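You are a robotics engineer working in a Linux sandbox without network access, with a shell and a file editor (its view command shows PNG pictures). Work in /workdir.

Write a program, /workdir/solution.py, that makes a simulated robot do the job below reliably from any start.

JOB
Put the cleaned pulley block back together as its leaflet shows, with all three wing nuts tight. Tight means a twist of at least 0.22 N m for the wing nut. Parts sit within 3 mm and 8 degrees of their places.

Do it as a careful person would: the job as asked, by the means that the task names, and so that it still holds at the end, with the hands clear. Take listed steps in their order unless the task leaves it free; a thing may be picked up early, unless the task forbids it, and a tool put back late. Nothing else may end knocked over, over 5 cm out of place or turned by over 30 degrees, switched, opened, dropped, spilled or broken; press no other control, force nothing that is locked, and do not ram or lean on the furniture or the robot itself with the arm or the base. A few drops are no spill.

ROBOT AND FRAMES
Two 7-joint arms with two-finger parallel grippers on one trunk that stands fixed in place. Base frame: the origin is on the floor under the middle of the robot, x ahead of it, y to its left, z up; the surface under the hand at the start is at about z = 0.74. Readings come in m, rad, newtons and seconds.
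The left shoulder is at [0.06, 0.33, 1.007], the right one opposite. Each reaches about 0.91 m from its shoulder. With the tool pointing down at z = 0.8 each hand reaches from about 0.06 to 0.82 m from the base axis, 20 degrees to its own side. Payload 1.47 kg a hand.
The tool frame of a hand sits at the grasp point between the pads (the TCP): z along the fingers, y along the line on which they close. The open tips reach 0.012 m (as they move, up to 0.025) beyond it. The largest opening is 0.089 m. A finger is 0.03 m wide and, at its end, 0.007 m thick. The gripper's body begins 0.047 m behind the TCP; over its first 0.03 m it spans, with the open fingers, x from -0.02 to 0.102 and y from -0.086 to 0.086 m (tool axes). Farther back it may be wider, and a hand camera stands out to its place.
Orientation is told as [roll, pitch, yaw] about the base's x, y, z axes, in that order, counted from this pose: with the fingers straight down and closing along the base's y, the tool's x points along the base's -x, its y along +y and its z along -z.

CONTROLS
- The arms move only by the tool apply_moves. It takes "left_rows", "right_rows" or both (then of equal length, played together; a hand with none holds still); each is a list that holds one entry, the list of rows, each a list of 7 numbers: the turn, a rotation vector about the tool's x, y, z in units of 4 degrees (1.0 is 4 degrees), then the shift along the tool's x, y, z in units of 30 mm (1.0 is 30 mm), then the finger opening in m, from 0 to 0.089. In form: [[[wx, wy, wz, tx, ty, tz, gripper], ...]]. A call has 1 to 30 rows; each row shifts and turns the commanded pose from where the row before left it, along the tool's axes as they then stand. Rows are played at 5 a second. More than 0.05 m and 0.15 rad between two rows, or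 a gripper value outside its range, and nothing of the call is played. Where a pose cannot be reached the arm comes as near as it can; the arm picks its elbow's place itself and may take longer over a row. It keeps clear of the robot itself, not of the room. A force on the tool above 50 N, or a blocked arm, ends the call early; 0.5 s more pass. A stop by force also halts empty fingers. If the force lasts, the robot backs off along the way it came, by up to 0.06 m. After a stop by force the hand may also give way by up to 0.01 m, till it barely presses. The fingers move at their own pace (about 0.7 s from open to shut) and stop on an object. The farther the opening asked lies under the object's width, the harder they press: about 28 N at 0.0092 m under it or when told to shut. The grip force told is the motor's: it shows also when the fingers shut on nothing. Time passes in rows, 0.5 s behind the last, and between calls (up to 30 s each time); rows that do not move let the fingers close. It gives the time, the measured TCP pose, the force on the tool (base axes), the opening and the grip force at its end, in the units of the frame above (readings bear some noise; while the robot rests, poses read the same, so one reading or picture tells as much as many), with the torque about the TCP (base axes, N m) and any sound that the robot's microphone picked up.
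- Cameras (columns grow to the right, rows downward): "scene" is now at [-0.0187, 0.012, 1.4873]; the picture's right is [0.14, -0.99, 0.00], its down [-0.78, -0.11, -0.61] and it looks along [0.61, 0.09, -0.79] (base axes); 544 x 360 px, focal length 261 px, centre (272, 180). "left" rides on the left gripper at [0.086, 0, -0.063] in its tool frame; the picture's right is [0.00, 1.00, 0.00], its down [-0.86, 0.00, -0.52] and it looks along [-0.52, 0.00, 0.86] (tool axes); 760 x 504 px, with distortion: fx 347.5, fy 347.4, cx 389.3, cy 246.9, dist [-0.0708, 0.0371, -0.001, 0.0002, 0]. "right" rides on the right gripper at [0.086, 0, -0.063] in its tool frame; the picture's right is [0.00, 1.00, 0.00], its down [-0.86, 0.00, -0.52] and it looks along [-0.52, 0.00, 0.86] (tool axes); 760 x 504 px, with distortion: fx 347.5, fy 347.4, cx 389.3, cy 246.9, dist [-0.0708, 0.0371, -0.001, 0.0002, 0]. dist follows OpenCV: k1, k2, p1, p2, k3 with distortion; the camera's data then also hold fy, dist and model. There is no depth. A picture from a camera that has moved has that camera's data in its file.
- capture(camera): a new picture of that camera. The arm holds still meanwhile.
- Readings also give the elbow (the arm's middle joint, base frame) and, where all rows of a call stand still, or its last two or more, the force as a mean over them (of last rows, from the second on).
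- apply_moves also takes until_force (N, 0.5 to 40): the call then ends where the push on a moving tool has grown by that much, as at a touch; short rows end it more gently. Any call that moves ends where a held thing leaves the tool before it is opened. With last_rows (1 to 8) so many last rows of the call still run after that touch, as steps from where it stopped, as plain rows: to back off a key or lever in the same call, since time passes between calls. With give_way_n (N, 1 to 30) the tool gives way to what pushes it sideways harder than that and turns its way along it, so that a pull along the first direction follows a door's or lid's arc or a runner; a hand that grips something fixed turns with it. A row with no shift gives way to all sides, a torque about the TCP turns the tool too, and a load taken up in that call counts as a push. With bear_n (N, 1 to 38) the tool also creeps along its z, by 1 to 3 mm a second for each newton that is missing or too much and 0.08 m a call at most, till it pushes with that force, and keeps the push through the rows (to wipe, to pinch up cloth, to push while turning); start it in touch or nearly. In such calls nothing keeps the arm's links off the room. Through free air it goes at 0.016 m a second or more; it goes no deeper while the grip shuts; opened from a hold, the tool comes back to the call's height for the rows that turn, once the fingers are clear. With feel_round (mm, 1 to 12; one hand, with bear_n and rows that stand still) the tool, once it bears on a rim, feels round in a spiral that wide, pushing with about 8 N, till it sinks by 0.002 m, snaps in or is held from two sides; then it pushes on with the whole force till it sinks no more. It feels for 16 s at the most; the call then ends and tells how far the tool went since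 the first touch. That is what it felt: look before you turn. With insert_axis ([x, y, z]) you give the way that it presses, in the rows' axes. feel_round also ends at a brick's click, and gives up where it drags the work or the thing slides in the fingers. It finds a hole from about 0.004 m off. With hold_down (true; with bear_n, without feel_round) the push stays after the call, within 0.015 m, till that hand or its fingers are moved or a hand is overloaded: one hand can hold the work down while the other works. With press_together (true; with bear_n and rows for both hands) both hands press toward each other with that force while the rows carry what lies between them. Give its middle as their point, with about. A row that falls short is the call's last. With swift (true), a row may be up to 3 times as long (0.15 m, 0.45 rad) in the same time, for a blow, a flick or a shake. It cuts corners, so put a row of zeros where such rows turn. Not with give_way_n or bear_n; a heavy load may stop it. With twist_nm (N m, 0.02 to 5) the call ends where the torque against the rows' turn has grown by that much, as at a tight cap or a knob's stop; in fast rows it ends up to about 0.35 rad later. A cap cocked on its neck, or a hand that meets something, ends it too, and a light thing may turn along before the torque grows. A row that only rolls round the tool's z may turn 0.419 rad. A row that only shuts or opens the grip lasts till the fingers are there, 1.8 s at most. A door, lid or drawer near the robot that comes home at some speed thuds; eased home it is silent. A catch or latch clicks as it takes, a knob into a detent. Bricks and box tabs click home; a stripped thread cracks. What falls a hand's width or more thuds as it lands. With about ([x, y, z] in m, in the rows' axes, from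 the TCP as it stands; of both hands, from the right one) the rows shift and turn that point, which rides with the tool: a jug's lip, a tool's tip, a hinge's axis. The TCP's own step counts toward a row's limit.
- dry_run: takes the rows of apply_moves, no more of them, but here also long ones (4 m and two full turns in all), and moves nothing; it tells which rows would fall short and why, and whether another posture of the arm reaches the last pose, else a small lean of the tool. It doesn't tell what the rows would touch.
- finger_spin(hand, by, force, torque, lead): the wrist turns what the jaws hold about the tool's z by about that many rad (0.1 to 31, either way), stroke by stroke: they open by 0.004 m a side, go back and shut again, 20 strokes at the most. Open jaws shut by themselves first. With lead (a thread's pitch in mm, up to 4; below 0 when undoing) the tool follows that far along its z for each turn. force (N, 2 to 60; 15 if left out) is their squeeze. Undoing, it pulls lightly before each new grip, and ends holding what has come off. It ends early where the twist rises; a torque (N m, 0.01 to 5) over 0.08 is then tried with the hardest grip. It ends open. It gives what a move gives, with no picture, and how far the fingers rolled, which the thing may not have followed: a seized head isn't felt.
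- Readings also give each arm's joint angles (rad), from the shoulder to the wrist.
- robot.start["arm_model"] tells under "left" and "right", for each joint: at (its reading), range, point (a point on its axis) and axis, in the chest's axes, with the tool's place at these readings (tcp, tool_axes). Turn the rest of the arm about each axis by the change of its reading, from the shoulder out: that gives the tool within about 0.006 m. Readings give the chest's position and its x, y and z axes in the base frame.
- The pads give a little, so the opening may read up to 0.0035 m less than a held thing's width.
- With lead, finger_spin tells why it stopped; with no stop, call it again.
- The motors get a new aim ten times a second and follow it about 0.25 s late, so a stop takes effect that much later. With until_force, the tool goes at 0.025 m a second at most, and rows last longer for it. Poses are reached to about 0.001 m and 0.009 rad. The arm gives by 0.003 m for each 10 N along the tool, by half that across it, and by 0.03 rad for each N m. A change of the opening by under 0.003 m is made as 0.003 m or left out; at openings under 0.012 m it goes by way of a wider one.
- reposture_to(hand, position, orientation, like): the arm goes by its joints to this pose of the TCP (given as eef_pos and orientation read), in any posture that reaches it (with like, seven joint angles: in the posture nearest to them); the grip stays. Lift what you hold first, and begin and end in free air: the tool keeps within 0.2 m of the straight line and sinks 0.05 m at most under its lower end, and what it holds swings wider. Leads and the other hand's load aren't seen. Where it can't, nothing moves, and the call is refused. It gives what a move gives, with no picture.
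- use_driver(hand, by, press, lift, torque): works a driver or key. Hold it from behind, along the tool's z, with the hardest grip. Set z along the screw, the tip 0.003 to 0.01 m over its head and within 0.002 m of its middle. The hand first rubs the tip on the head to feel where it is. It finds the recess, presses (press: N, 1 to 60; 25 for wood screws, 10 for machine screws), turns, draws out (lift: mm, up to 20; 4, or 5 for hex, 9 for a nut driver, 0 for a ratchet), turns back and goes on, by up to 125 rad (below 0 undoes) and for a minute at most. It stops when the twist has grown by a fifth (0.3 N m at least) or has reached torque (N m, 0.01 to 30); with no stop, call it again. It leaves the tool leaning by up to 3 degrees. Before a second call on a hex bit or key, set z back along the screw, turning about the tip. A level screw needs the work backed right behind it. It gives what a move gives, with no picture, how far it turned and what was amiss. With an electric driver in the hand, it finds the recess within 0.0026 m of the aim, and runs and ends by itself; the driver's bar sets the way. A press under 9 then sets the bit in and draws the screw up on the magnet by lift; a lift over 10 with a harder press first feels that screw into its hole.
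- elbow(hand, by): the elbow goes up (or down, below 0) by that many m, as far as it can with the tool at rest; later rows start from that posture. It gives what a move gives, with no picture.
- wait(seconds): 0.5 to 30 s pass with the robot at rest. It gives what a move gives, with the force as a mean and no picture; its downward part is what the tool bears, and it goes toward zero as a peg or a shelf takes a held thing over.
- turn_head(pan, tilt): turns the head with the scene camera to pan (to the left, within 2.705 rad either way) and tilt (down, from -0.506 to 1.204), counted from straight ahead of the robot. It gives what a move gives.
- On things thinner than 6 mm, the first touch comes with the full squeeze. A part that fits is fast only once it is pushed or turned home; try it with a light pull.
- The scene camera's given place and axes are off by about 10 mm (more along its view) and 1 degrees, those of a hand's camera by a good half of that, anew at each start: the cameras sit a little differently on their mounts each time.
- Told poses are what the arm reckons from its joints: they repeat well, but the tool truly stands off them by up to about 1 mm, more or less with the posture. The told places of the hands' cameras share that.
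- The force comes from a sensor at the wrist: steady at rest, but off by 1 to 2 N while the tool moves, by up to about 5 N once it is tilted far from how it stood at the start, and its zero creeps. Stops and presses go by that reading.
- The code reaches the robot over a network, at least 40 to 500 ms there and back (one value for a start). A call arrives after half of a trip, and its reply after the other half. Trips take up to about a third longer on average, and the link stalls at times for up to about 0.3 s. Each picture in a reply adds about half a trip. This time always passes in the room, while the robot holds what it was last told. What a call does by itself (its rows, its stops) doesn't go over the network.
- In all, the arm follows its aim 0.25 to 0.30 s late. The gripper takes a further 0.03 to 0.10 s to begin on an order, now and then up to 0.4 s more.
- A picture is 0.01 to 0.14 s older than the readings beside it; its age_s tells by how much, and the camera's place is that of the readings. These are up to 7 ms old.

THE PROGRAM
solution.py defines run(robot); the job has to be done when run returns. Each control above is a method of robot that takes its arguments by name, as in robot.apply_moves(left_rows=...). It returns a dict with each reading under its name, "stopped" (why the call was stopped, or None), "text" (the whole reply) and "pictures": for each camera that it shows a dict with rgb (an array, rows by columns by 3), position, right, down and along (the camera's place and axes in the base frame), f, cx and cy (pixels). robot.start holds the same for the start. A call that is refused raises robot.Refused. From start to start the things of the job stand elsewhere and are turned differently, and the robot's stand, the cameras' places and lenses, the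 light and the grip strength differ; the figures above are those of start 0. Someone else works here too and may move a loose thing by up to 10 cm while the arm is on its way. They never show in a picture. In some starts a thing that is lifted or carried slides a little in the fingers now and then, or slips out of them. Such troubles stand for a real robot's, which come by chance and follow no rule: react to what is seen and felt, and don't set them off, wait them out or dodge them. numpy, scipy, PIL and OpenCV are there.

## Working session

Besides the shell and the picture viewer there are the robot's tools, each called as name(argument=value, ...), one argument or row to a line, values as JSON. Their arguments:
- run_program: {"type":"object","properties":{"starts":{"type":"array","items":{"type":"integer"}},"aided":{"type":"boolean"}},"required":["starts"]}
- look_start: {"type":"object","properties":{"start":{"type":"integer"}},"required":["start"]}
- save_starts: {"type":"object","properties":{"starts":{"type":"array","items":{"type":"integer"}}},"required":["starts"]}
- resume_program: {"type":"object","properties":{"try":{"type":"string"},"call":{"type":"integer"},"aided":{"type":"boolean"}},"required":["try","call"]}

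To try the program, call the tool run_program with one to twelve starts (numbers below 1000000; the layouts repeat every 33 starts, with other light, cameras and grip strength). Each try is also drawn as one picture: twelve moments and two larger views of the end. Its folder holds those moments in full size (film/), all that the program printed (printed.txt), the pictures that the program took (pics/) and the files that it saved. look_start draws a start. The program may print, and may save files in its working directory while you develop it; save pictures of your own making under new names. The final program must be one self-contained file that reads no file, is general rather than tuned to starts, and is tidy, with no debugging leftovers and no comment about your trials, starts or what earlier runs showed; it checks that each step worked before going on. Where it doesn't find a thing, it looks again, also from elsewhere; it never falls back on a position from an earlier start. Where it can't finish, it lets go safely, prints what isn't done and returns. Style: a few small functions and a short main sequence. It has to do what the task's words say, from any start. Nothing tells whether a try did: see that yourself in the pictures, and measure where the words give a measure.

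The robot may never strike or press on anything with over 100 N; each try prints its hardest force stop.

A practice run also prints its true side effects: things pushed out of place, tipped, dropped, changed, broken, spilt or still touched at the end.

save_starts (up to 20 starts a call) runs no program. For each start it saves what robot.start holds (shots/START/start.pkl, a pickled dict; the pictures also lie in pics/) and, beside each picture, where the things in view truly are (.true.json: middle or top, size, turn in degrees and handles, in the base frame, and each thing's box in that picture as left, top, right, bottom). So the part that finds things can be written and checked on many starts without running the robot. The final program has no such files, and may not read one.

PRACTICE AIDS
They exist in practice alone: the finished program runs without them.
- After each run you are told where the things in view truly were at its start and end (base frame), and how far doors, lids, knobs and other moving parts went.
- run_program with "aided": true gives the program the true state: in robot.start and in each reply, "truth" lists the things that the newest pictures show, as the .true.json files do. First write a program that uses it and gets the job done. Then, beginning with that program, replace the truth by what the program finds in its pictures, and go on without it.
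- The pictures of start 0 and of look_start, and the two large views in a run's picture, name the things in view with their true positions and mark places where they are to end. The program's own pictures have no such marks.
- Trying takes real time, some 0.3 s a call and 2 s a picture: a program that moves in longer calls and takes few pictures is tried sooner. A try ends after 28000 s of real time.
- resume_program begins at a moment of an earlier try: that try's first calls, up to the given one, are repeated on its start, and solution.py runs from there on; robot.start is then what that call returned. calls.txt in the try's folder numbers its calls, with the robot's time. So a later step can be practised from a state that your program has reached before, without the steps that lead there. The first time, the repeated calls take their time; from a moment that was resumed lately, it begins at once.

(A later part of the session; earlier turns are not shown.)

```bash
cd /workdir && cat src/c_arm.py src/d_bench.py
```

```text
# ---------------------------------------------------------------- the arms

DOWNWARD = np.diag([-1.0, 1.0, -1.0])
CAMERA = np.array([0.086, 0.0, -0.063])
CAMERA_AXES = np.array([[0, 1, 0], [-0.8557, 0, -0.5174], [-0.5174, 0, 0.8557]])
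WIDE_OPEN = 0.088
FINGER_HALF_WIDTH = 0.011
TRAVEL_HEIGHT = 0.86
GIVE_PER_NEWTON = 0.45 * MM


def tool_axes(pose):
    return Rotation.from_euler("yz", [pose[4], pose[3]]).as_matrix() @ DOWNWARD


def on_tool(points, pose):
    return points @ tool_axes(pose).T + pose[:3]


def tip_depth(opening):
    """How far the fingertips reach beyond the TCP; they swing on an arc."""
    return np.sqrt(0.0595 ** 2 - (opening / 2 - 0.0078) ** 2) - 0.034


def eased(start, goal, step=0.045):
    """Poses along a straight way, one a row, that start and end slowly."""
    change = goal - start
    size = max(np.linalg.norm(change[:3]) / step, np.abs(change[3:]).sum() / 0.135)
    shares = np.r_[0.3, 0.7, np.ones(max(int(size), 1) - 1), 0.7, 0.3]
    return start + np.outer(np.cumsum(shares) / shares.sum(), change)


class Arm:
    """An arm with its gripper and camera.

    Its pose is (x, y, z, yaw, lean) of the TCP; a lean turns the tool about the line on which the
    jaws close and lifts the camera. Yaw is not wrapped, as the wrist can't turn all the way round.
    """

    def __init__(self, robot, side):
        self.robot, self.side = robot, side
        self.sign = 1 if side == "left" else -1
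        self.shoulder = np.array(robot.start["chest position"]) + [0.06, 0.33 * self.sign, 0]
        self.mount, self.bias, self.opening = np.zeros(6), np.zeros(3), WIDE_OPEN
        self.hold = None
        self.read(robot.start)
        self.pose = np.r_[self.place, self.facing(self.place) + self.sign * self.joints[6], 0]
        self.adopt_reading()

    def read(self, reply):
        self.axes = Rotation.from_euler("xyz", reply[f"{self.side}_orientation"]).as_matrix()
        self.axes = self.axes @ DOWNWARD
        self.place = reply[f"{self.side}_eef_pos"] + self.bias
        self.width = reply[f"{self.side}_grip_width"]
        self.squeeze = reply[f"{self.side}_grip_force"]
        self.force = np.array(reply[f"{self.side}_force"])
        self.moment = np.array(reply[f"{self.side}_moment"])
        self.joints = np.array(reply[f"{self.side}_joint angles"])
        self.stopped = reply.get("stopped")

    def measured(self):
        _, lean, yaw = Rotation.from_matrix(self.axes @ DOWNWARD).as_euler("xyz")
        return np.r_[self.place, self.pose[3] + wrap(yaw - self.pose[3]), lean]

    def adopt_reading(self):
        self.pose, self.aim_axes = self.measured(), self.axes

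    def facing(self, pose):
        """The yaw at which the wrist is in the middle of its range."""
        return np.arctan2(*(pose[:2] - self.shoulder[:2])[::-1]) + self.sign * np.pi

    def within_turn(self, pose):
        return np.r_[pose[:3], self.facing(pose) + wrap(pose[3] - self.facing(pose)), pose[4]]

    def handiest(self, poses):
        """Of these poses, the one that turns the wrist least."""
        return min(map(self.within_turn, poses), key=lambda pose: abs(pose[3] - self.facing(pose)))

    def reaches(self, pose):
        along = tool_axes(pose)[:, 2]
        flange = pose[:3] - 0.2467 * along - self.shoulder
        depth = flange @ along
        stretch = np.hypot(np.sqrt(flange @ flange - depth ** 2) - 0.076, depth)
        return 0.24 < stretch < 0.643 and abs(pose[3] - self.facing(pose)) < np.radians(164)

    def above(self, pose):
        """The pose at travel height, drawn in as far as the arm's reach demands."""
        high = raised(pose, max(TRAVEL_HEIGHT - pose[2], 0))
        inward = np.r_[heading(self.facing(pose)), 0, 0]
        drawn = (high + inward * by for by in np.arange(0, 0.06, 0.005))
        return next(filter(self.reaches, drawn), high)

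    def rows(self, poses):
        """The rows that lead through poses; what is too much for one row is left to the next."""
        rows, place, axes = [], self.pose[:3], self.aim_axes
        for pose in poses:
            turn = Rotation.from_matrix(axes.T @ tool_axes(pose)).as_rotvec()
            if np.hypot(*turn[:2]) > 0.03:
                turn /= max(np.linalg.norm(turn) / 0.149, 1)
            shift = (pose[:3] - place) / max(np.linalg.norm(pose[:3] - place) / 0.0499, 1)
            rows.append(np.r_[turn / np.radians(4), axes.T @ shift / 0.03, self.opening].tolist())
            place, axes = place + shift, axes @ Rotation.from_rotvec(turn).as_matrix()
        return rows

    def play(self, poses, **options):
        """Goes through poses, one a row, and keeps track of the pose that the arm aims at."""
        for part in np.split(poses, range(30, len(poses), 30)):
            way = np.vstack([self.pose, part])
            self.read(self.robot.apply_moves(**{f"{self.side}_rows": [self.rows(part)]}, **options))
            self.pose = way[-1]
            if self.stopped:
                way = np.linspace(way[:-1], way[1:], 100).reshape(-1, 5)
                off = (way - self.measured()) * [1, 1, 1, 0.05, 0.05]
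                self.pose = way[np.argmin(np.linalg.norm(off, axis=1))]
            self.aim_axes = tool_axes(self.pose)
            askew = Rotation.from_matrix(self.axes @ self.aim_axes.T).as_rotvec()
            off = self.place - self.pose[:3]
            if np.linalg.norm(askew) > 0.03 or np.linalg.norm(off) > 0.004:
                self.adopt_reading()
            elif not self.stopped and np.array_equal(part[-1], poses[-1]):
                self.pose = self.pose + 0.3 * np.r_[off, 0, 0]
                self.aim_axes = Rotation.from_rotvec(0.3 * askew).as_matrix() @ self.aim_axes
            if self.stopped or np.linalg.norm(off) > 0.03:
                return

    def follow(self, poses):
        """Goes through poses in free air and makes sure of the last."""
        self.play(poses)
        if not self.stopped and 2 * MM < np.linalg.norm(self.place - poses[-1][:3]) < 0.05:
            self.play(eased(self.pose, poses[-1]))
        if self.stopped or np.linalg.norm(self.place - poses[-1][:3]) > 4 * MM:
            raise Trouble(f"the {self.side} arm has not got where it was sent")

    def move(self, *goals):
        self.follow(np.vstack([eased(a, b) for a, b in zip((self.pose, *goals), goals)
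                               if b is goals[-1] or not np.allclose(a, b)] + [goals[-1]]))

    def untangle(self):
        """Brings elbow and wrist back to their usual posture, if they have wandered off."""
        if (np.abs(self.joints[[1, 2, 4, 6]]) > [1.5, 1.0, 1.7, 3.0]).any():
            high = raised(self.pose, max(0.95 - self.pose[2], 0))
            goal = np.r_[high[:3].clip(max=[0.5, 0.45, 2]), 0, 0]
            facing = self.facing(goal)
            goal[3] = np.clip(high[3], facing - 2.2, facing + 2.2)
            self.play(eased(self.pose, self.above(self.pose)))
            self.play(eased(self.pose, np.r_[goal[:3], self.pose[3:]]))
            like = [np.pi - self.sign * facing, 0, 0, 2.1, 0, 1, self.sign * (goal[3] - facing)]
            with suppress(self.robot.Refused):
                self.read(self.robot.reposture_to(hand=self.side, position=goal[:3].tolist(),
                                                  orientation=[0, 0, wrap(goal[3])], like=like))
                self.pose = goal
            self.adopt_reading()

    def feel(self, goal, force, speed=0.015):
        """Moves slowly toward goal; tells whether the tool has touched something on the way."""
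        count = int(np.linalg.norm(goal[:3] - self.pose[:3]) / (0.2 * speed)) + 1
        self.play(np.linspace(self.pose, goal, count + 1)[1:], until_force=force)
        return bool(self.stopped)

    def feel_round(self, force):
        """Bears down and feels round for the hole that the held part has missed."""
        self.play(np.array([self.pose] * 5), bear_n=force, feel_round=3,
                  insert_axis=(-self.axes[2]).tolist())
        self.ease_off()

    def twist(self, yaw, sink=0.0, step=0.4, **options):
        """Turns the upright tool to yaw; tells whether something has stopped it."""
        goal = np.r_[raised(self.pose[:3], -sink), yaw, 0]
        self.play(np.linspace(self.pose, goal, int(abs(yaw - self.pose[3]) / step) + 2)[1:], **options)
        return bool(self.stopped)

    def ease_off(self):
        """Stops bearing down."""
        relaxed = raised(self.pose, max(self.force[2], 0) * GIVE_PER_NEWTON)
        self.play(np.linspace(self.pose, relaxed, 4)[1:])
        self.adopt_reading()

    def grip(self, opening):
        self.opening = float(np.clip(opening, 0, WIDE_OPEN))
        self.play(np.array([self.pose] * 2))

    def holds(self):
        return bool(self.hold) and self.squeeze > 5 and abs(self.width - self.hold.width) < 3.5 * MM

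    def view(self, picture=None, slack=2 * MM):
        """A picture of the hand's camera, with the fingers masked."""
        picture = picture or self.robot.capture(camera=self.side)["pictures"][self.side]
        view = View(picture, self.mount)
        error = view.told_eye - view.told_axes @ CAMERA_AXES @ CAMERA - self.place
        self.bias, self.place = self.bias + 0.3 * error, self.place + 0.3 * error
        inner, tip = self.width / 2 - slack, tip_depth(self.width) + slack
        for side in (1, -1):
            finger = [(x, side * y, z) for x in (-0.014 - slack, 0.014 + slack) for y, z in (
                (inner, tip), (inner + 0.008 + 2 * slack, tip), (inner, -0.05),
                (inner + 0.045, -0.04))]
            view.hide(on_tool(np.array(finger), self.measured()))
        return view


# ---------------------------------------------------------------- the bench

CELL = 2 * MM
RACK_PITCH = 55 * MM
RACK_BOARD = Kind("board of the washers' rack", "wood",
                  [([(x, y, 1) for x in (-53, 53) for y in (-16, 16)], 0, 5)])
WORK_SITE = np.array([0.44, 0.0])
DRAG = 0.075
XS, YS = np.arange(0.14, 1.0, CELL), np.arange(-0.6, 0.8, CELL)
GRID = level_grid(XS, YS, TABLE + 0.01)
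COLOURS = ("red", "yellow", "grey", "black")
BODY = np.array([(x, side * y, z) for side in (1, 0, -1) for x, y, z in (
    (0.02, 0.075, -0.05), (-0.02, 0.075, -0.05), (0.07, 0.05, -0.05), (0.11, 0.03, -0.05),
    (0.11, 0.03, -0.09), (-0.05, 0.03, -0.1), (0.06, 0.06, -0.2), (-0.06, 0.06, -0.2))])


def cells(points):
    return np.round((points[..., :2] - [XS[0], YS[0]]) / CELL).astype(np.int32)


def gap_at(gaps, points):
    column, row = np.moveaxis(cells(points).clip(0, [len(XS) - 1, len(YS) - 1]), -1, 0)
    return gaps[row, column]


def disc(radius):
    return cv2.getStructuringElement(cv2.MORPH_ELLIPSE, (2 * round(radius / CELL) + 1,) * 2)


def thick(mask, radius):
    """The parts of a mask that a disc fits into."""
    return cv2.morphologyEx(mask.astype(np.uint8), cv2.MORPH_OPEN, disc(radius)) > 0


def core(patch, room=0.0):
    """A point well inside a patch of cells, where there is as much room as can be."""
    depth = cv2.GaussianBlur(distance_transform_edt(binary_fill_holes(patch)), (0, 0), 1) * CELL
    merit = (depth > MM) * (depth.clip(max=5 * MM) + 0.01 * depth + 1.5 * room)
    return GRID[np.unravel_index(merit.argmax(), patch.shape)]


def footprint(thing, margin):
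    mask = np.zeros((len(YS), len(XS)), np.uint8)
    for xy, _ in thing.kind.outlines:
        cv2.fillConvexPoly(mask, cells(placed(np.pad(xy, ((0, 0), (0, 1))), thing.pose)), 1)
    return cv2.dilate(mask, disc(margin)) > 0


def recognise(view):
    """The parts that show well in a view."""
    clear, *layers = view.sample(GRID, "clear", *COLOURS)
    steep = np.linalg.norm(GRID[..., :2] - view.eye[:2], axis=2) < 1.25 * (view.eye[2] - TABLE)
    masks, things = (np.array(layers) > 0.55) & (clear > 0.99), []
    for colour, mask in zip(COLOURS, masks.astype(np.uint8)):
        mask = cv2.morphologyEx(mask, cv2.MORPH_CLOSE, np.ones((3, 3)))
        count, labels, stats, centres = cv2.connectedComponentsWithStats(mask)
        for i in range(1, count):
            column, row = np.round(centres[i]).astype(int)
            area = stats[i, cv2.CC_STAT_AREA] * CELL ** 2
            kinds = [k for k in KINDS if k.colour == colour and 0.4 < area / k.area < 3]
            if not kinds or not steep[row, column]:
                continue
            blob = (labels == i).astype(np.uint8)
            around = cv2.dilate(blob, disc(6 * MM)) > cv2.dilate(blob, disc(2 * MM))
            if masks[:3].any(0)[around].mean() > 0.45 or clear[around].mean() < 0.8:
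                continue
            fits = [match(view, k, np.r_[view.slide(GRID[row, column], k.lies_at + k.top)[:2],
                                         k.lies_at, 0], max(0.008, 0.6 * k.radius)) for k in kinds]
            fits = [fit for fit in fits if fit.score > fit.kind.sure and plausible(view, fit)]
            things += sorted(fits, key=lambda thing: thing.score)[-1:]
    return things


class Bench:
    """What is known of the table: loose parts, emptied racks, the block, and where it is bare."""

    def __init__(self):
        self.things, self.racks, self.boards, self.stack = [], [], [], []
        self.block = None
        self.bare = np.zeros((len(YS), len(XS)), bool)
        self.tall_gaps = np.zeros(self.bare.shape)

    def place_of(self, kind, pin, level):
        """The pose that a part has on the block."""
        spot = placed(np.array([pin * PIN_PITCH, 0, level * MM]), self.block)
        return np.r_[spot, self.block[3] + np.pi * (kind is MIDDLE)]

    def stacked(self):
        return [Thing(step[0], self.place_of(*step)) for step in self.stack]

    def has(self, kind):
        return any(step[0] is kind for step in self.stack)

    def headroom(self):
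        """The height over the table at which a part passes over the block."""
        return 0.082 if self.has(NUT) else 0.072

    def chart(self, view):
        """Adds the bare wood that a view shows; whatever large patch is left counts as tall."""
        clear, *colours = view.sample(GRID, "clear", *COLOURS)
        wood = (clear > 0.99) & (np.max(colours, axis=0) < 0.45)
        wood = thick(wood, 4 * MM)
        self.bare |= wood
        self.things = [thing for thing in self.things if not wood[footprint(thing, 0)].all()]
        self.tall_gaps = distance_transform_edt(~(thick(~self.bare, 0.04) & (XS > 0.4))) * CELL

    def note(self, view):
        """Takes in a view; of several sightings at one place the best and steepest counts."""
        view = view.without(self.stacked())
        self.chart(view)
        for thing in recognise(view):
            thing.score -= 0.2 * apart(thing.pose, view.eye)
            if all(thing.score > rival.score for rival in self.near(thing)):
                self.enter(thing)
        washers = [thing.pose for thing in self.things if thing.kind is WASHER and self.on_rack(thing)]
        for a, b in combinations(washers, 2):
            if abs(apart(a, b) - RACK_PITCH) < 5 * MM:
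                pose = np.r_[(a + b)[:2] / 2, TABLE, np.arctan2(*(a - b)[1::-1])]
                self.boards = [board for board in self.boards if apart(board.pose, pose) > 0.03]
                self.boards.append(Thing(RACK_BOARD, pose))

    def loose(self, kind):
        return [thing for thing in self.things if thing.kind.upright is kind]

    def unexplained(self, view, colour=None):
        """The view with all masked that was on the table before or is known (and of this colour)."""
        known, unknown = self.things + self.racks + self.stacked(), self.gaps(np.inf) == 0
        return view.without(known, GRID[unknown], colour)

    def odd_patch(self, view, kind, near):
        """The largest patch of a part's colour near a place that nothing known explains, or None."""
        view = self.unexplained(view, kind.colour)
        clear, layer, grey = view.sample(GRID, "clear", kind.colour, "grey")
        shows = (clear > 0.99) & (layer > 0.7) & (np.linalg.norm(GRID[..., :2] - near[:2], axis=2) < 0.12)
        if kind is SPACER:  # shadows and bores are dark as well
            shows &= (grey > 0.15) & ~np.any([footprint(thing, 0) for thing in self.things], axis=0)
        patches, _ = label(thick(~thick(~shows, 8 * MM), 2 * MM))
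        areas = np.bincount(patches.ravel(), patches.ravel() > 0) * CELL ** 2
        return patches == areas.argmax() if areas.max() > 0.15 * kind.area else None

    def way_out(self, patch):
        """The yaw along which a patch gets clear of all else soonest, and nearer to the hands."""
        gaps, points = self.gaps(TABLE).clip(max=0.025), GRID[patch]
        return max(np.radians(np.arange(0, 360, 15)), key=lambda yaw: gap_at(
            gaps, points + np.outer([0.01, 0.03, 0.05, DRAG], heading(yaw))[:, None]).mean()
            - 0.03 * apart(points[0] + DRAG * heading(yaw), WORK_SITE))

    def near(self, thing):
        return [other for other in self.things if apart(other.pose, thing.pose)
                < max(0.015, min(other.kind.width, thing.kind.width) / 2)]

    def enter(self, thing):
        self.things = [other for other in self.things if other not in self.near(thing)] + [thing]

    def forget(self, thing):
        self.things = [other for other in self.things if other is not thing]

    def on_rack(self, thing):
        emptied = sum(rack.kind is thing.kind for rack in self.racks)
        return thing.pose[2] > TABLE and emptied < (3 if thing.kind is WASHER else 1)

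    def remove(self, thing):
        self.forget(thing)
        self.bare |= footprint(thing, 8 * MM)
        if self.on_rack(thing):
            self.racks.append(Thing(thing.kind, raised(thing.pose, -thing.kind.top)))

    def clears(self, pose, opening):
        """Whether a hand at pose keeps off the block and the leaflets, which lean back."""
        tips = [(x, side * (opening / 2 + 0.01), 0.025) for x in (-0.014, 0.014) for side in (1, 0, -1)]
        points = on_tool(np.vstack([BODY, tips]), pose)
        low = [point for point in points[:len(BODY)] if point[2] < TABLE + 0.07]
        if self.stack and any(apart(point, self.place_of(PINS, pin, 0)) < 0.055
                              for point in low for pin in (-1, 0, 1)):
            return False
        points[:, 0] -= 0.4 * (points[:, 2] - TABLE)
        return ((gap_at(self.tall_gaps, points) > 0.004) | (points[:, 2] > TABLE + 0.29)).all()

    def gaps(self, floor, ignored=None):
        """The distance of each cell from whatever is unknown or stands higher than floor."""
        known, free = self.things + self.racks + self.stacked(), self.bare.copy()
        for thing in known:
            free |= footprint(thing, 0.014)
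        for thing in known + self.boards:
            if thing is not ignored and thing.pose[2] + thing.kind.top > floor:
                free &= ~footprint(thing, 0)
        return distance_transform_edt(free) * CELL

    def free_spots(self, points, yaws, near):
        """Poses near a place, first those at which points have the most bare table around them."""
        gaps, span = self.gaps(TABLE), np.arange(-0.14, 0.141, 0.01)
        spots = [np.array([near[0] + x, near[1] + y, TABLE, yaw]) for x, y, yaw in product(span, span, yaws)]
        return sorted(spots, key=lambda spot: 0.05 * apart(spot, near)
                      - min(gap_at(gaps, placed(points, spot)).min(), 0.06))
```

```bash
cd /workdir && cat src/e_job.py src/f_main.py
```

```text
# ---------------------------------------------------------------- the job

LOOK_HEIGHT = 0.21
CARRY_HEIGHT = 0.034
LEANS = np.radians([0, 15, 25, 35, 45, 55, -20])
RIGHTING_LEAN = np.radians(62)
FLIPPING_LEAN = np.radians(82)
JUST_HANDLED = 3.0
TRIES = 12
SURVEY_XS, SURVEY_YS = (0.46, 0.64), {"left": (-0.04, 0.13, 0.3), "right": (0.04, -0.13)}
SEARCH_SPOTS = list(product(np.arange(0.32, 0.85, 0.16), np.arange(-0.28, 0.6, 0.16)))
HOOK_PIN, MIDDLE_PIN, TIE_PIN = 1, 0, -1
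PIN_NAMES = {HOOK_PIN: "hook", MIDDLE_PIN: "middle", TIE_PIN: "tie"}
HOOK_LEVEL, COVER_LEVEL = 17, 45
LEAFLET = [  # part, its pin, height of its underside over the table in mm
    (COLLAR, HOOK_PIN, 5), (SPACER, TIE_PIN, 5), (BUSH, MIDDLE_PIN, 5), (SHEAVE, MIDDLE_PIN, 5),
    (HOOK, HOOK_PIN, HOOK_LEVEL), (MIDDLE, MIDDLE_PIN, 23),
    (COLLAR, HOOK_PIN, 33), (SPACER, TIE_PIN, 27), (BUSH, MIDDLE_PIN, 27), (SHEAVE, MIDDLE_PIN, 27),
    (COVER, MIDDLE_PIN, COVER_LEVEL),
    (WASHER, HOOK_PIN, 50), (WASHER, MIDDLE_PIN, 50), (WASHER, TIE_PIN, 50)]
NUT_LEVEL = 52
THREAD_LEFT = 6.5 * MM
LEAD_PER_RADIAN = 1.25 * MM / (2 * np.pi)
WING_GRIP = 11.5 * MM
WING_ROOM = 0.042
SEATED_TORQUE = 0.12
TIGHT_TORQUE = 0.32


@dataclass
class Hold:
    """How a part sits in a hand: its pose as seen from the upright hand, and the hand's lean."""
    kind: Kind
    offset: np.ndarray
    lean: float
    width: float

    @classmethod
    def planned(cls, thing, turn, lean):
        """The hold at a lean; the steeper that is, the farther behind the tips the part has to be."""
        kind, corner = thing.kind, thing.kind.corner + 0.026 * max(lean - 0.6, 0)
        contact = np.array([-np.sign(lean) * corner, 0, tip_depth(kind.width)])
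        contact = on_tool(contact, np.r_[0, 0, 0, 0, lean])
        rise = max(kind.tips, TABLE + 0.3 * MM - thing.pose[2])
        rise += (FINGER_HALF_WIDTH - corner) * abs(np.sin(lean))
        offset = np.r_[contact - turn_z(turn) @ [kind.grip_at, 0, rise], turn]
        return cls(kind, offset, lean, kind.width)

    def can_right(self):
        """Whether leaning the hand back would stand a fallen part up."""
        return self.kind.fallen and self.lean <= 0 and abs(wrap(self.offset[3], self.kind.symmetry)) < 0.1

    def righted(self):
        """The hold that stands a fallen part up, or has the hook hang just past the vertical."""
        upright = self.kind.upright
        lean, depth = (FLIPPING_LEAN, 0.077) if upright is HOOK else (RIGHTING_LEAN, 0.7 * upright.top)
        tipping = Rotation.from_euler("y", lean - self.lean)
        middle = tipping.apply(raised(self.offset[:3], 0.75 * self.kind.top))
        return Hold(upright, np.r_[raised(middle, -depth), np.pi / 2], lean, self.width)

    def hand(self, pose):
        yaw = pose[3] - self.offset[3]
        return np.r_[pose[:3] - turn_z(yaw) @ self.offset[:3], yaw, self.lean]

    def part(self, hand):
        return np.r_[placed(self.offset[:3], hand), hand[3] + self.offset[3]]

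    def settle(self, hand, pose):
        """Takes note of where the part really is; the jaws centre it between them."""
        along, _, up = turn_z(-hand[3]) @ (pose[:3] - hand[:3])
        self.offset = np.r_[along, 0, up, pose[3] - hand[3]]


@dataclass
class Nut:
    """A nut on its pin: the yaw of its wings on the block, its height over its seat, its twist."""
    wings: float
    height: float
    twist: float = 0.0


class Job:
    def __init__(self, robot):
        self.arms = [Arm(robot, "left"), Arm(robot, "right")]
        self.robot, self.bench = robot, Bench()
        self.sighted_by, self.may_be_on, self.misses, self.nuts = None, False, 0, {}
        for arm in self.arms:
            self.bench.chart(arm.view(robot.start["pictures"][arm.side], slack=8 * MM))

    # getting about

    def allows(self, arm, pose, opening=0.06):
        return arm.reaches(pose) and self.bench.clears(pose, opening)

    def park(self, arm):
        goal = np.array([0.42, 0.44 * arm.sign, 1.02, arm.sign * np.pi / 2, 0])
        if np.abs(arm.pose - goal).max() > 0.01:
            self.travel(arm, goal, alone=False)

    def travel(self, arm, goal, alone=True):
        """Takes a hand up, over and down to goal, with the other hand out of its way."""
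        if alone:
            self.park(self.arms[arm is self.arms[0]])
        if not arm.hold:
            arm.untangle()
        route = [arm.above(arm.pose), arm.above(goal)]
        if not all(self.allows(arm, pose) for pose in np.linspace(*route, 20)[1:-1]):
            middle = np.mean(route, axis=0)[:3].clip(max=[0.45, 0.35, 2])
            route[1:1] = [np.r_[middle, pose[3:]] for pose in route]
        arm.move(*route, goal)

    def carry(self, arm, goal):
        """Takes the held part to goal just above the loose parts, and higher only over the block."""
        hold, gaps = arm.hold, self.bench.gaps(TABLE + 0.025)
        low = hold.hand(np.r_[0, 0, TABLE + CARRY_HEIGHT, 0])[2]
        way = eased(arm.pose, goal, 0.03)
        reach = max(hold.kind.radius, 0.04) + 0.015 + 0.15 * abs(np.sin(goal[4]))
        heights = np.where(gap_at(gaps, way) < reach, low + self.bench.headroom() - CARRY_HEIGHT, low)
        run = np.linalg.norm(way[:, None, :2] - way[:, :2], axis=2)
        way[:, 2] = np.max(heights - np.maximum(run - 0.02, 0), axis=1)
        start = np.r_[arm.pose[:2], way[0, 2], arm.pose[3:]]
        arm.follow(np.vstack([eased(arm.pose, start), way, eased(way[-1], goal)]))

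    # looking

    def outlook(self, arm, point, yaw, height=LOOK_HEIGHT):
        """A pose from which a point of the table is seen as nearly from above as can be, or None."""
        inward = heading(arm.facing(point))
        for back, turn, lean in product((0, 0.03, 0.06, 0.1, 0.15), np.radians(
                [0, 30, -30, 60, -60, 90, -90, 135, -135, 180]), np.radians([20, 35, 50, 0])):
            eye = np.r_[point[:2], TABLE + height] + back * inward
            axes = tool_axes(np.r_[eye, yaw + turn, lean])
            pose = arm.within_turn(np.r_[eye - axes @ CAMERA, yaw + turn, lean])
            right, down, along = CAMERA_AXES @ axes.T @ (np.r_[point[:2], TABLE] - eye)
            if -0.4 < down / along < 0.12 and abs(right / along) < 0.7 and self.allows(arm, pose):
                return pose

    def look(self, arm, point, yaw, height=LOOK_HEIGHT):
        pose, arm.opening = self.outlook(arm, point, yaw, height), WIDE_OPEN
        if pose is None:
            raise Trouble("found no pose to look from")
        self.travel(arm, pose)
        return arm.view()

    def survey(self):
        """Looks the table over, each hand from its own side."""
        for arm in self.arms:
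            for i, y in enumerate(SURVEY_YS[arm.side]):
                for x in SURVEY_XS[::(-1) ** i]:
                    pose = np.array([x, y + arm.sign * CAMERA[0], 0.98, arm.sign * np.pi / 2, 0])
                    pose = arm.within_turn(pose)
                    if self.allows(arm, pose):
                        self.travel(arm, pose)
                        self.bench.note(arm.view(slack=8 * MM))
        LOG("survey", [(t.kind.name, *mm(t.pose)[:2].round().tolist(), round(float(t.score), 2)) for t in self.bench.things])

    def search(self, kind, near, reach):
        """Looks for a missing part, from the nearest places outward; tells whether it is found."""
        bench = self.bench
        count = len(bench.loose(kind))
        for spot in sorted([near[:2], *SEARCH_SPOTS], key=lambda spot: apart(spot, near)):
            spot = np.r_[spot, TABLE]
            arm = min(self.arms, key=lambda arm: apart(spot, arm.shoulder) + 0.3 * apart(spot, arm.pose))
            pose = self.outlook(arm, spot, arm.facing(spot))
            if apart(spot, near) > reach or pose is None:
                continue
            view = self.look(arm, spot, pose[3])
            if stray := locate(bench.unexplained(view), kind, spot, 0.11):
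                bench.enter(Thing(stray.kind, stray.pose, JUST_HANDLED))
            bench.note(view)
            LOG("search", kind.name, mm(spot), stray and mm(stray.pose), len(bench.loose(kind)) - count)
            if len(bench.loose(kind)) > count:
                return True
        return False

    def rummage(self, kind, near):
        """Finds a part that leans on something or lies on the block by its colour, and frees it."""
        bench = self.bench
        for spot in [near[:3]] + [thing.pose[:3] for thing in bench.stacked()[:1]]:
            arm = min(self.arms, key=lambda arm: apart(spot, arm.shoulder))
            if bench.stack and self.sighted_by is not arm:
                self.see_block(arm)
            for _ in range(3):
                patch = bench.odd_patch(self.look(arm, spot, arm.facing(spot)), kind, spot)
                LOG("rummage", kind.name, mm(spot), patch is not None and (patch.sum() * 4, mm(core(patch))))
                if patch is None:
                    break
                spot = core(patch)
            else:
                return self.drag_free(arm, kind, patch)

    def calibrate(self, arm, pose):
        """Works out the camera's mounting error from views of the cheek plate all round."""
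        views, poses = [], []
        for i, turn in enumerate(np.radians([-140, -100, -60, -20, 20, 60, 100, 140]) * arm.sign):
            yaw = arm.facing(pose) + turn
            aside = heading(yaw + np.pi / 2) * (0, 0.06, 0, -0.06)[i % 4]
            views.append(self.look(arm, pose[:3] + aside, yaw, (0.2, 0.28)[i % 2]))
            rough = match(views[-1], CHEEK, pose, 0.03, 0.2)
            poses.append(sized_plate(views[-1], rough.pose).pose)
        arm.mount, pose = solve_mount(views, poses)
        LOG("mount", arm.side, arm.mount * 1e3, mm(pose))
        return pose

    def inspect(self, thing):
        """Has the hand that would take a thing look at it closely; searches if it isn't there."""
        kind, pose, bench = thing.kind, thing.pose, self.bench
        arm, hold = self.plan_grasp(thing, self.arms)
        if bench.stack and self.sighted_by is not arm:
            self.see_block(arm)
        bench.forget(thing)
        view = self.look(arm, middle_of(kind, pose), hold.hand(pose)[3] if hold else arm.facing(pose))
        seen = locate(view.without(bench.stacked()), kind.upright, pose)
        if seen and not (seen.kind.fallen and bench.near(seen)):
            bench.note(view)
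            bench.enter(seen)
            return arm, seen
        if not self.search(kind.upright, pose, 0.22):
            self.rummage(kind.upright, pose)

    def find(self, kind):
        """A loose part of this kind, and the arm that has just seen it."""
        for _ in range(6):
            if not self.bench.loose(kind) and not self.search(kind, WORK_SITE, np.inf):
                break
            if found := self.inspect(max(self.bench.loose(kind), key=lambda thing: thing.score)):
                return found
        raise Trouble(f"no {kind.name} is to be seen")

    def see_block(self, arm):
        """Finds the block anew, as this hand's camera has it; returns the view."""
        bench = self.bench
        mark, level = (CHEEK, COVER_LEVEL * MM) if bench.has(COVER) else (PINS, 0)
        for aside in (0, 0.04, -0.04, 0):
            yaw = arm.handiest([np.r_[bench.block + [0, 0, 0, turn], 0] for turn in (0, np.pi)])[3]
            view = self.look(arm, bench.block[:3] + aside * heading(yaw + np.pi / 2), yaw)
            rough = match(view, mark, raised(bench.block, level), 0.012, 0.2)
            if rough.score < 0.55:
                rough = match(view, mark, raised(bench.block, level), 0.12)
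            seen = refine(view, mark, rough.pose, 2, (4, 2.5))
            pins = refine(view, PINS, raised(seen.pose, -level), 2, (2.5, 2))
            LOG("block", arm.side, mm(pins.pose - bench.block), round(rough.score, 2), round(seen.score, 2), round(pins.score, 2))
            if rough.score > 0.55 and pins.score > 0.45:
                moved, bench.block = apart(pins.pose, bench.block), pins.pose
                if moved < 0.015:
                    self.sighted_by = arm
                    return view
        raise Trouble("the block is not to be seen")

    # picking up and putting down

    def plan_grasp(self, thing, arms):
        """The arm and the hold that take a thing with the least lean and room for the fingers.

        If there is no such hold, it is None and the arm is the nearest.
        """
        kind, gaps, plans = thing.kind, self.bench.gaps(thing.pose[2] + 2 * MM, thing), []
        turns = np.radians([0, 180] if kind.upright is HOOK or kind.symmetry and not kind.fallen
                           else np.arange(0, 360, 15))
        if kind is WASHER and thing.pose[2] > TABLE:
            row = self.bench.boards[-1].pose[3] if self.bench.boards else np.pi / 2
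            turns = thing.pose[3] - row + np.radians([90, -90, 78, -78, 102, -102])
        reach = kind.width / 2 + 0.013
        fingers = np.array([(x, y * s, 0.02) for x in (-0.014, 0, 0.014)
                            for y in (reach - 0.007, reach) for s in (1, -1)])
        leans = {COVER: LEANS[:3], FALLEN_NUT: LEANS[:-1]}.get(kind, LEANS)
        for arm, turn, lean in product(arms, turns, leans):
            hold = Hold.planned(thing, turn, lean)
            hand = arm.within_turn(hold.hand(thing.pose))
            if all(self.allows(arm, raised(hand, by), kind.width + 0.016) for by in (0, 0.035)):
                room = gap_at(gaps, on_tool(fingers, hand)).min()
                cost = lean - 2 if hold.can_right() and room > 2 * MM else abs(lean) + (lean != 0)
                cost += (50 * max(0.012 - room, 0) + apart(hand, arm.shoulder)
                         + 0.03 * abs(hand[3] - arm.facing(hand)))
                plans.append((cost, arm, hold))
        plans += [(10 + apart(thing.pose, arm.shoulder), arm, None) for arm in arms]
        return min(plans, key=lambda plan: plan[0])[1:]

    def pick(self, arm, thing, hold):
        kind, hand = thing.kind, arm.within_turn(hold.hand(thing.pose))
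        arm.opening = kind.width + (0.03 if kind is CHEEK else 0.012)
        self.misses += 1
        self.travel(arm, raised(hand, 0.045 if kind is CHEEK else 0.03))
        still = match(arm.view(), kind, thing.pose, (arm.opening - kind.width) / 3, 0.05)
        LOG("hover", kind.name, kind.fallen, arm.side, np.degrees(hold.lean), np.degrees(hold.offset[3]), round(still.score, 2), mm(still.pose - thing.pose))
        if still.score < 0.35 and not kind.fallen:
            raise Trouble(f"the {kind.name} has been moved")
        flat = thing.pose[2] + kind.tips <= TABLE
        if arm.feel(raised(hand, -3 * MM * flat), 6, 0.012 if flat else 0.024):
            LOG("touch", mm(arm.measured() - hand))
            if arm.place[2] > hand[2] + 4 * MM:
                raise Trouble(f"the fingers have met something over the {kind.name}")
            if kind is not WASHER:
                arm.move(raised(arm.pose, tip_depth(kind.width) - tip_depth(arm.width) + 0.5 * MM))
< truncated lines 297-345 >
...(max=0.015) for floor in (0, 0.055))
        yaw, top, arm.opening = self.bench.way_out(patch), core(patch, room), 0.0
        turns = sorted(np.radians(np.arange(0, 360, 15)), key=lambda turn: abs(np.cos(turn)))
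        for lean, turn in product(LEANS[:-1], turns):
            corner = np.array([-np.sign(lean) * FINGER_HALF_WIDTH, 0, tip_depth(0)])
            hand = np.r_[top[:2], TABLE, yaw + turn, lean]
            hand = arm.within_turn(hand - np.r_[tool_axes(hand) @ corner, 0, 0])
            start = raised(hand, 0.08 if lean == 0 else 0.03)
            if self.allows(arm, start, 0) and self.allows(arm, raised(hand, 0.02), 0):
                break
        else:
            raise Trouble(f"no hand reaches the {kind.name}")
        self.travel(arm, start)
        if arm.feel(hand, 4, 0.02):
            LOG("drag", np.degrees([yaw, lean]), mm(arm.measured() - hand), arm.force)
            shares = np.linspace(-0.3, 1, 30).clip(min=0) ** 1.5
            arm.play(arm.pose + np.outer(shares, np.r_[DRAG * heading(yaw), 0, 0]), bear_n=5)
            LOG("dragged", arm.stopped, mm(arm.measured() - hand), arm.force)
        end = top[:2] + arm.place[:2] - hand[:2]
        self.bench.enter(Thing(kind, np.r_[end, TABLE, 0], JUST_HANDLED))
        self.sighted_by = None
        arm.move(arm.above(arm.pose))

    def draw_nearer(self, arm, thing):
        """Hooks the fingertips behind a cover plate that is out of reach and draws it in."""
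        arm.opening = 0.02
        yaw = arm.handiest([np.r_[thing.pose + [0, 0, 0, s * np.pi / 2], 0] for s in (1, -1)])[3]
        behind = raised(thing.pose[:3], 1.5 * MM) - heading(yaw) * (COVER.width / 2 + 0.01)
        corner = np.array([-FINGER_HALF_WIDTH, 0, tip_depth(arm.opening)])
        hands = [np.r_[behind - on_tool(corner, np.r_[0, 0, 0, yaw, lean]), yaw, lean]
                 for lean in np.radians([25, 35, 45, 55, 62])]
        hands = [h for h in hands if self.allows(arm, h) and self.allows(arm, raised(h, 0.02))]
        if not hands:
            raise Trouble("no hand reaches behind the cover plate")
        self.travel(arm, raised(hands[0], 0.02))
        if not arm.feel(hands[0], 4):
            arm.feel(hands[0] + np.r_[0.095 * heading(yaw), 0, 0], 10, 0.024)
            thing.pose = thing.pose + np.r_[arm.place[:2] - hands[0][:2], 0, 0] * 0.93
        LOG("drawn", np.degrees(hands[0][4]), mm(arm.measured() - hands[0]), arm.stopped)
        arm.move(arm.above(arm.pose))

    def take(self, kind):
        """Picks up a part; one that is hemmed in, has fallen over or lies far off is first set right."""
        for _ in range(8):
            arm, thing = self.find(kind)
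            arm, hold = self.plan_grasp(thing, [arm])
            if kind is COVER and not hold and self.bench.on_rack(thing):
                self.draw_nearer(arm, thing)
            elif kind is not CHEEK and not self.bench.on_rack(thing) and (not hold or self.misses > 1):
                self.misses = 1
                self.bench.remove(thing)
                self.drag_free(arm, kind, footprint(thing, 0))
            elif hold:
                self.pick(arm, thing, hold)
                if hold.kind is kind and (hold.lean == 0 or kind in (CHEEK, MIDDLE, COVER, WASHER)):
                    return arm
                if hold.can_right():
                    arm.hold = hold.righted()
                self.set_aside(arm)
        raise Trouble(f"can't get an upright hold of the {kind.name}")

    def let_go(self):
        """Puts down what a hand still holds, notes where a part was lost, and draws the hands up."""
        for arm in self.arms:
            if arm.holds():
                self.set_aside(arm)
            elif arm.hold:
                pose = arm.hold.part(arm.pose)
                self.may_be_on |= gap_at(self.bench.gaps(TABLE + 0.055), pose) < 0.025
                self.bench.things.append(Thing(arm.hold.kind, np.r_[pose[:2], TABLE, pose[3]], JUST_HANDLED))
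                self.release(arm)
            elif arm.pose[2] < TRAVEL_HEIGHT - 0.005:
                arm.move(arm.above(arm.pose))

    # putting together

    def set_up_block(self):
        """Brings the cheek plate to a clear place in reach of both hands and calibrates on it."""
        arm, bench = self.take(CHEEK), self.bench
        line = np.outer(np.arange(-0.08, 0.12, 0.02), [1, 0, 0])
        site = bench.free_spots(line, np.radians([0, 90, 180, 270]), WORK_SITE)[0]
        self.put_down(arm, [site, site + [0, 0, 0, np.pi]])
        for arm in (arm, self.arms[arm is self.arms[0]]):
            site = self.calibrate(arm, site)
        bench.block, bench.stack = site, [(CHEEK, MIDDLE_PIN, 0), (PINS, MIDDLE_PIN, 0)]
        bench.things = [thing for thing in bench.things if thing.kind is not CHEEK]

    def lower_onto(self, arm, kind, pin, level):
        """Lowers the held part down its pin, feeling round if it misses."""
        place, hold = self.bench.place_of(kind, pin, level), arm.hold
        place[3] += 0 if kind.symmetry else hold.offset[3]
        turns = np.arange(0, 2 * np.pi, kind.symmetry or np.pi)
        seat = arm.handiest([hold.hand(place + [0, 0, 0, turn]) for turn in turns])
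        if kind is NUT:
            seat[3] = arm.facing(seat) + np.pi / 2
        over = raised(seat, self.bench.headroom() - level * MM)
        self.sighted_by = None
        self.carry(arm, over)
        self.may_be_on = True
        slack, lowest = {SHEAVE: 16 * MM, NUT: 9 * MM}.get(kind, 4 * MM - min(kind.tips, 0)), -2.5 * MM
        arm.feel(raised(seat, PIN_HEIGHT + 3 * MM - level * MM), 4, 0.02)
        for push, bearing in ((4.5, 0), (9, 10), (4.5, 30 if kind is SHEAVE else 10)):
            if arm.place[2] > seat[2] + slack and arm.holds():
                arm.feel(np.r_[arm.pose[:2], seat[2] + kind.lowered_to, seat[3:]], push, 0.018)
                LOG("seat", kind.name, push, bool(arm.stopped), mm(arm.measured() - seat), arm.force)
            if arm.place[2] > seat[2] + slack and arm.holds() and bearing:
                arm.feel_round(bearing)
                lowest = -9 * MM
                LOG("felt round", mm(arm.measured() - seat), arm.force)
        if not arm.holds() or not lowest < arm.place[2] - seat[2] < slack:
            if arm.feel(np.r_[arm.pose[:2], over[2:]], 8, 0.02) and arm.holds():
                self.release(arm)
            raise Trouble(f"the {kind.name} has not gone down its pin")

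    def press_home(self, arm, place):
        """Presses a sheave, which may sit tight on its bush, down; tells whether there is one."""
        arm.opening = 0.03
        top = raised(place, SHEAVE.top + tip_depth(arm.opening))
        hand = arm.handiest([np.r_[top + [0, 0, 0, turn], 0] for turn in (0, np.pi)])
        self.travel(arm, raised(hand, 0.025))
        arm.feel(raised(hand, -5 * MM), 5, 0.02)
        LOG("press", mm(arm.measured() - hand))
        if arm.place[2] > hand[2] + 1 * MM:
            arm.feel(raised(hand, -0.025), 38, 0.01)
            LOG("pressed", mm(arm.measured() - hand))
        rest, self.sighted_by = arm.place[2] - hand[2], None
        arm.move(arm.above(arm.pose))
        if rest > 2.2 * MM:
            raise Trouble("the sheave does not go down on its bush")
        return rest > -3 * MM

    def gauge(self, arm, kind, place, turn=0.0):
        """Shuts the jaws where a part should be on its pin and turns it; tells whether it is there."""
        hold, arm.opening = Hold.planned(Thing(kind, place), 0, 0), kind.width + 0.008
        hand = arm.handiest([hold.hand(place + [0, 0, 6 * MM, half]) for half in (0, np.pi)])
        self.travel(arm, raised(hand, TABLE + self.bench.headroom() - place[2] - 0.01))
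        arm.feel(hand, 5, 0.024)
        arm.grip(0)
        there, self.sighted_by = abs(arm.width - kind.width) < 3 * MM, None
        LOG("gauge", arm.width, mm(arm.measured() - hand), np.degrees(turn))
        if there and turn:
            arm.twist(arm.pose[3] + turn, step=0.05)
        self.release(arm)
        return there

    def straighten_hook(self, arm):
        """Turns the hook on its pin till it points straight out; tells whether it is there."""
        for _ in range(4):
            place = self.bench.place_of(HOOK, HOOK_PIN, HOOK_LEVEL)
            view = self.look(arm, middle_of(HOOK, place), arm.pose[3])
            shown = match(view, HOOK, place, 2 * MM, 2)
            askew = refine(view, HOOK, shown.pose).pose[3] - place[3]
            LOG("on hook", round(shown.score, 2), np.degrees(askew))
            if shown.score < 0.6 or abs(askew) < np.radians(2):
                return shown.score >= 0.6
            self.gauge(arm, HOOK, place + [0, 0, 0, askew], -askew)
            self.see_block(arm)
        raise Trouble("the hook does not point straight out")

    def nearest_arm(self):
        return min(self.arms, key=lambda arm: apart(arm.pose, self.bench.block))

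    def is_on(self, kind, pin, level):
        arm = self.nearest_arm()
        view = self.see_block(arm)
        place = self.bench.place_of(kind, pin, level)
        if kind is SHEAVE:
            return self.press_home(arm, place)
        if kind is SPACER:
            return self.gauge(arm, kind, place)
        if kind is HOOK:
            return self.straighten_hook(arm)
        shown = match(view, kind, place, 2 * MM, 0.3)
        LOG("on", kind.name, round(shown.score, 2), mm(shown.pose - place))
        return shown.score > (0.6 if kind is BUSH else 0.4)

    def fit(self, kind, pin, level):
        """Puts a part on its pin, unless an earlier attempt has left it there after all."""
        if not (self.may_be_on and self.is_on(kind, pin, level)):
            self.may_be_on = False
            arm = self.take(kind)
            self.lower_onto(arm, kind, pin, level)
            self.release(arm)
            if not self.is_on(kind, pin, level):
                raise Trouble(f"the {kind.name} is not on its pin")
        self.may_be_on = False
        self.bench.stack.append((kind, pin, level))

    # the nuts

    def start_nut(self, pin):
        """Turns a nut onto its pin till a light pull shows that it holds."""
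        arm = self.take(NUT)
        self.lower_onto(arm, NUT, pin, NUT_LEVEL)
        yaw = arm.pose[3]
        for _ in range(3):
            arm.twist(yaw - np.pi, bear_n=4, twist_nm=SEATED_TORQUE)
            LOG("started", arm.stopped, mm(arm.measured()), arm.force, arm.moment)
            arm.ease_off()
            held = arm.feel(raised(arm.pose, 4 * MM), 4, 0.006)
            if not arm.holds():
                break
            if held:
                self.bench.stack.append((NUT, pin, NUT_LEVEL))
                self.nuts[pin] = Nut(arm.pose[3] - self.bench.block[3], THREAD_LEFT)
                return self.release(arm)
            arm.twist(yaw, twist_nm=SEATED_TORQUE)
            arm.feel(raised(arm.pose, -7 * MM), 3, 0.008)
        raise Trouble("the wing nut has not caught its thread")

    def tighten(self, arm, zero):
        """Turns a nut on in small steps, pressing the block to the table; returns the last twist."""
        force, twist = 20, 0
        arm.play(np.array([arm.pose] * 4), bear_n=force)
        while twist < TIGHT_TORQUE and arm.pose[3] > arm.facing(arm.pose) - np.radians(150):
            arm.twist(arm.pose[3] - 0.17, step=0.1, bear_n=force)
            force, twist = min(force + 3, 38), arm.moment[2] - zero
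            LOG("twist", round(twist, 2), mm(arm.measured()), arm.force, arm.width)
        arm.ease_off()
        return twist

    def screw_down(self, pin):
        """Runs a nut down by its wings, half a turn at a time, till it is tight."""
        arm, nut, bench = self.nearest_arm(), self.nuts[pin], self.bench
        if nut.twist >= TIGHT_TORQUE and nut.height > 2 * MM:
            raise Trouble("the wing nut binds before it is down")
        self.see_block(arm)
        seat = raised(bench.place_of(NUT, pin, NUT_LEVEL)[:3], WING_GRIP + tip_depth(4 * MM))
        facing, arm.opening = arm.facing(seat), WING_ROOM
        yaw = facing + wrap(bench.block[3] + nut.wings - facing, np.pi)
        self.travel(arm, np.r_[raised(seat, nut.height + 0.015), yaw, 0])
        if arm.feel(raised(arm.pose, -0.015), 5, 0.024):
            raise Trouble("the fingers have met something beside the wing nut")
        for _ in range(22):
            start, zero = arm.pose[3], arm.moment[2]
            arm.grip(0)
            if not 2 * MM < arm.width < 6 * MM:
                arm.grip(WING_ROOM)
                nut.wings += np.pi / 3
                raise Trouble("the jaws have not closed on the wings")
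            if nut.twist >= SEATED_TORQUE or arm.twist(facing - np.pi / 2, 0.6 * MM, twist_nm=SEATED_TORQUE):
                nut.twist = self.tighten(arm, zero)
                seat[:2] = arm.place[:2]
            wings = arm.pose[3]
            nut.height = max(nut.height - (start - wings) * LEAD_PER_RADIAN, 0)
            LOG("stroke", round(nut.height * 1e3, 2), arm.width, arm.force, arm.moment)
            arm.grip(WING_ROOM)
            if nut.twist >= TIGHT_TORQUE:
                arm.adopt_reading()
                self.see_block(arm)
            nut.wings = wings - bench.block[3]
            if nut.twist >= TIGHT_TORQUE:
                return
            arm.play(np.linspace(arm.pose, np.r_[raised(seat, nut.height), wings + np.pi, 0], 9)[1:])
        raise Trouble("the wing nut does not get tight")

    def persist(self, step, *details):
        """Does a step, starting over when it doesn't work."""
        for tries_left in reversed(range(TRIES)):
            try:
                self.let_go()
                return step(*details)
            except (Trouble, self.robot.Refused) as trouble:
                LOG("TROUBLE", trouble)
                if not tries_left:
                    raise

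    def withdraw(self):
        """Lets go of everything and takes the hands clear."""
        with suppress(Trouble, self.robot.Refused):
            self.let_go()
        for arm in self.arms:
            with suppress(Trouble, self.robot.Refused):
                self.park(arm)


def run(robot):
    job = Job(robot)
    steps = [("look the table over", job.survey), ("set up the cheek plate", job.set_up_block)]
    steps += [(f"put on the {entry[0].name}", job.fit, *entry) for entry in LEAFLET]
    for pin, name in PIN_NAMES.items():
        steps += [(f"start the wing nut on the {name} pin", job.start_nut, pin),
                  (f"tighten the wing nut on the {name} pin", job.screw_down, pin)]
    steps += [(f"retighten the wing nut on the {name} pin", job.screw_down, pin)
              for pin, name in PIN_NAMES.items()]
    try:
        while steps:
            job.persist(*steps[0][1:])
            steps.pop(0)
        print("The pulley block is together and its three wing nuts are tight.")
    except (Trouble, robot.Refused) as trouble:
        print(f"Stopped: {trouble}. Not done: {'; '.join(step[0] for step in steps)}.")
    job.withdraw()
```

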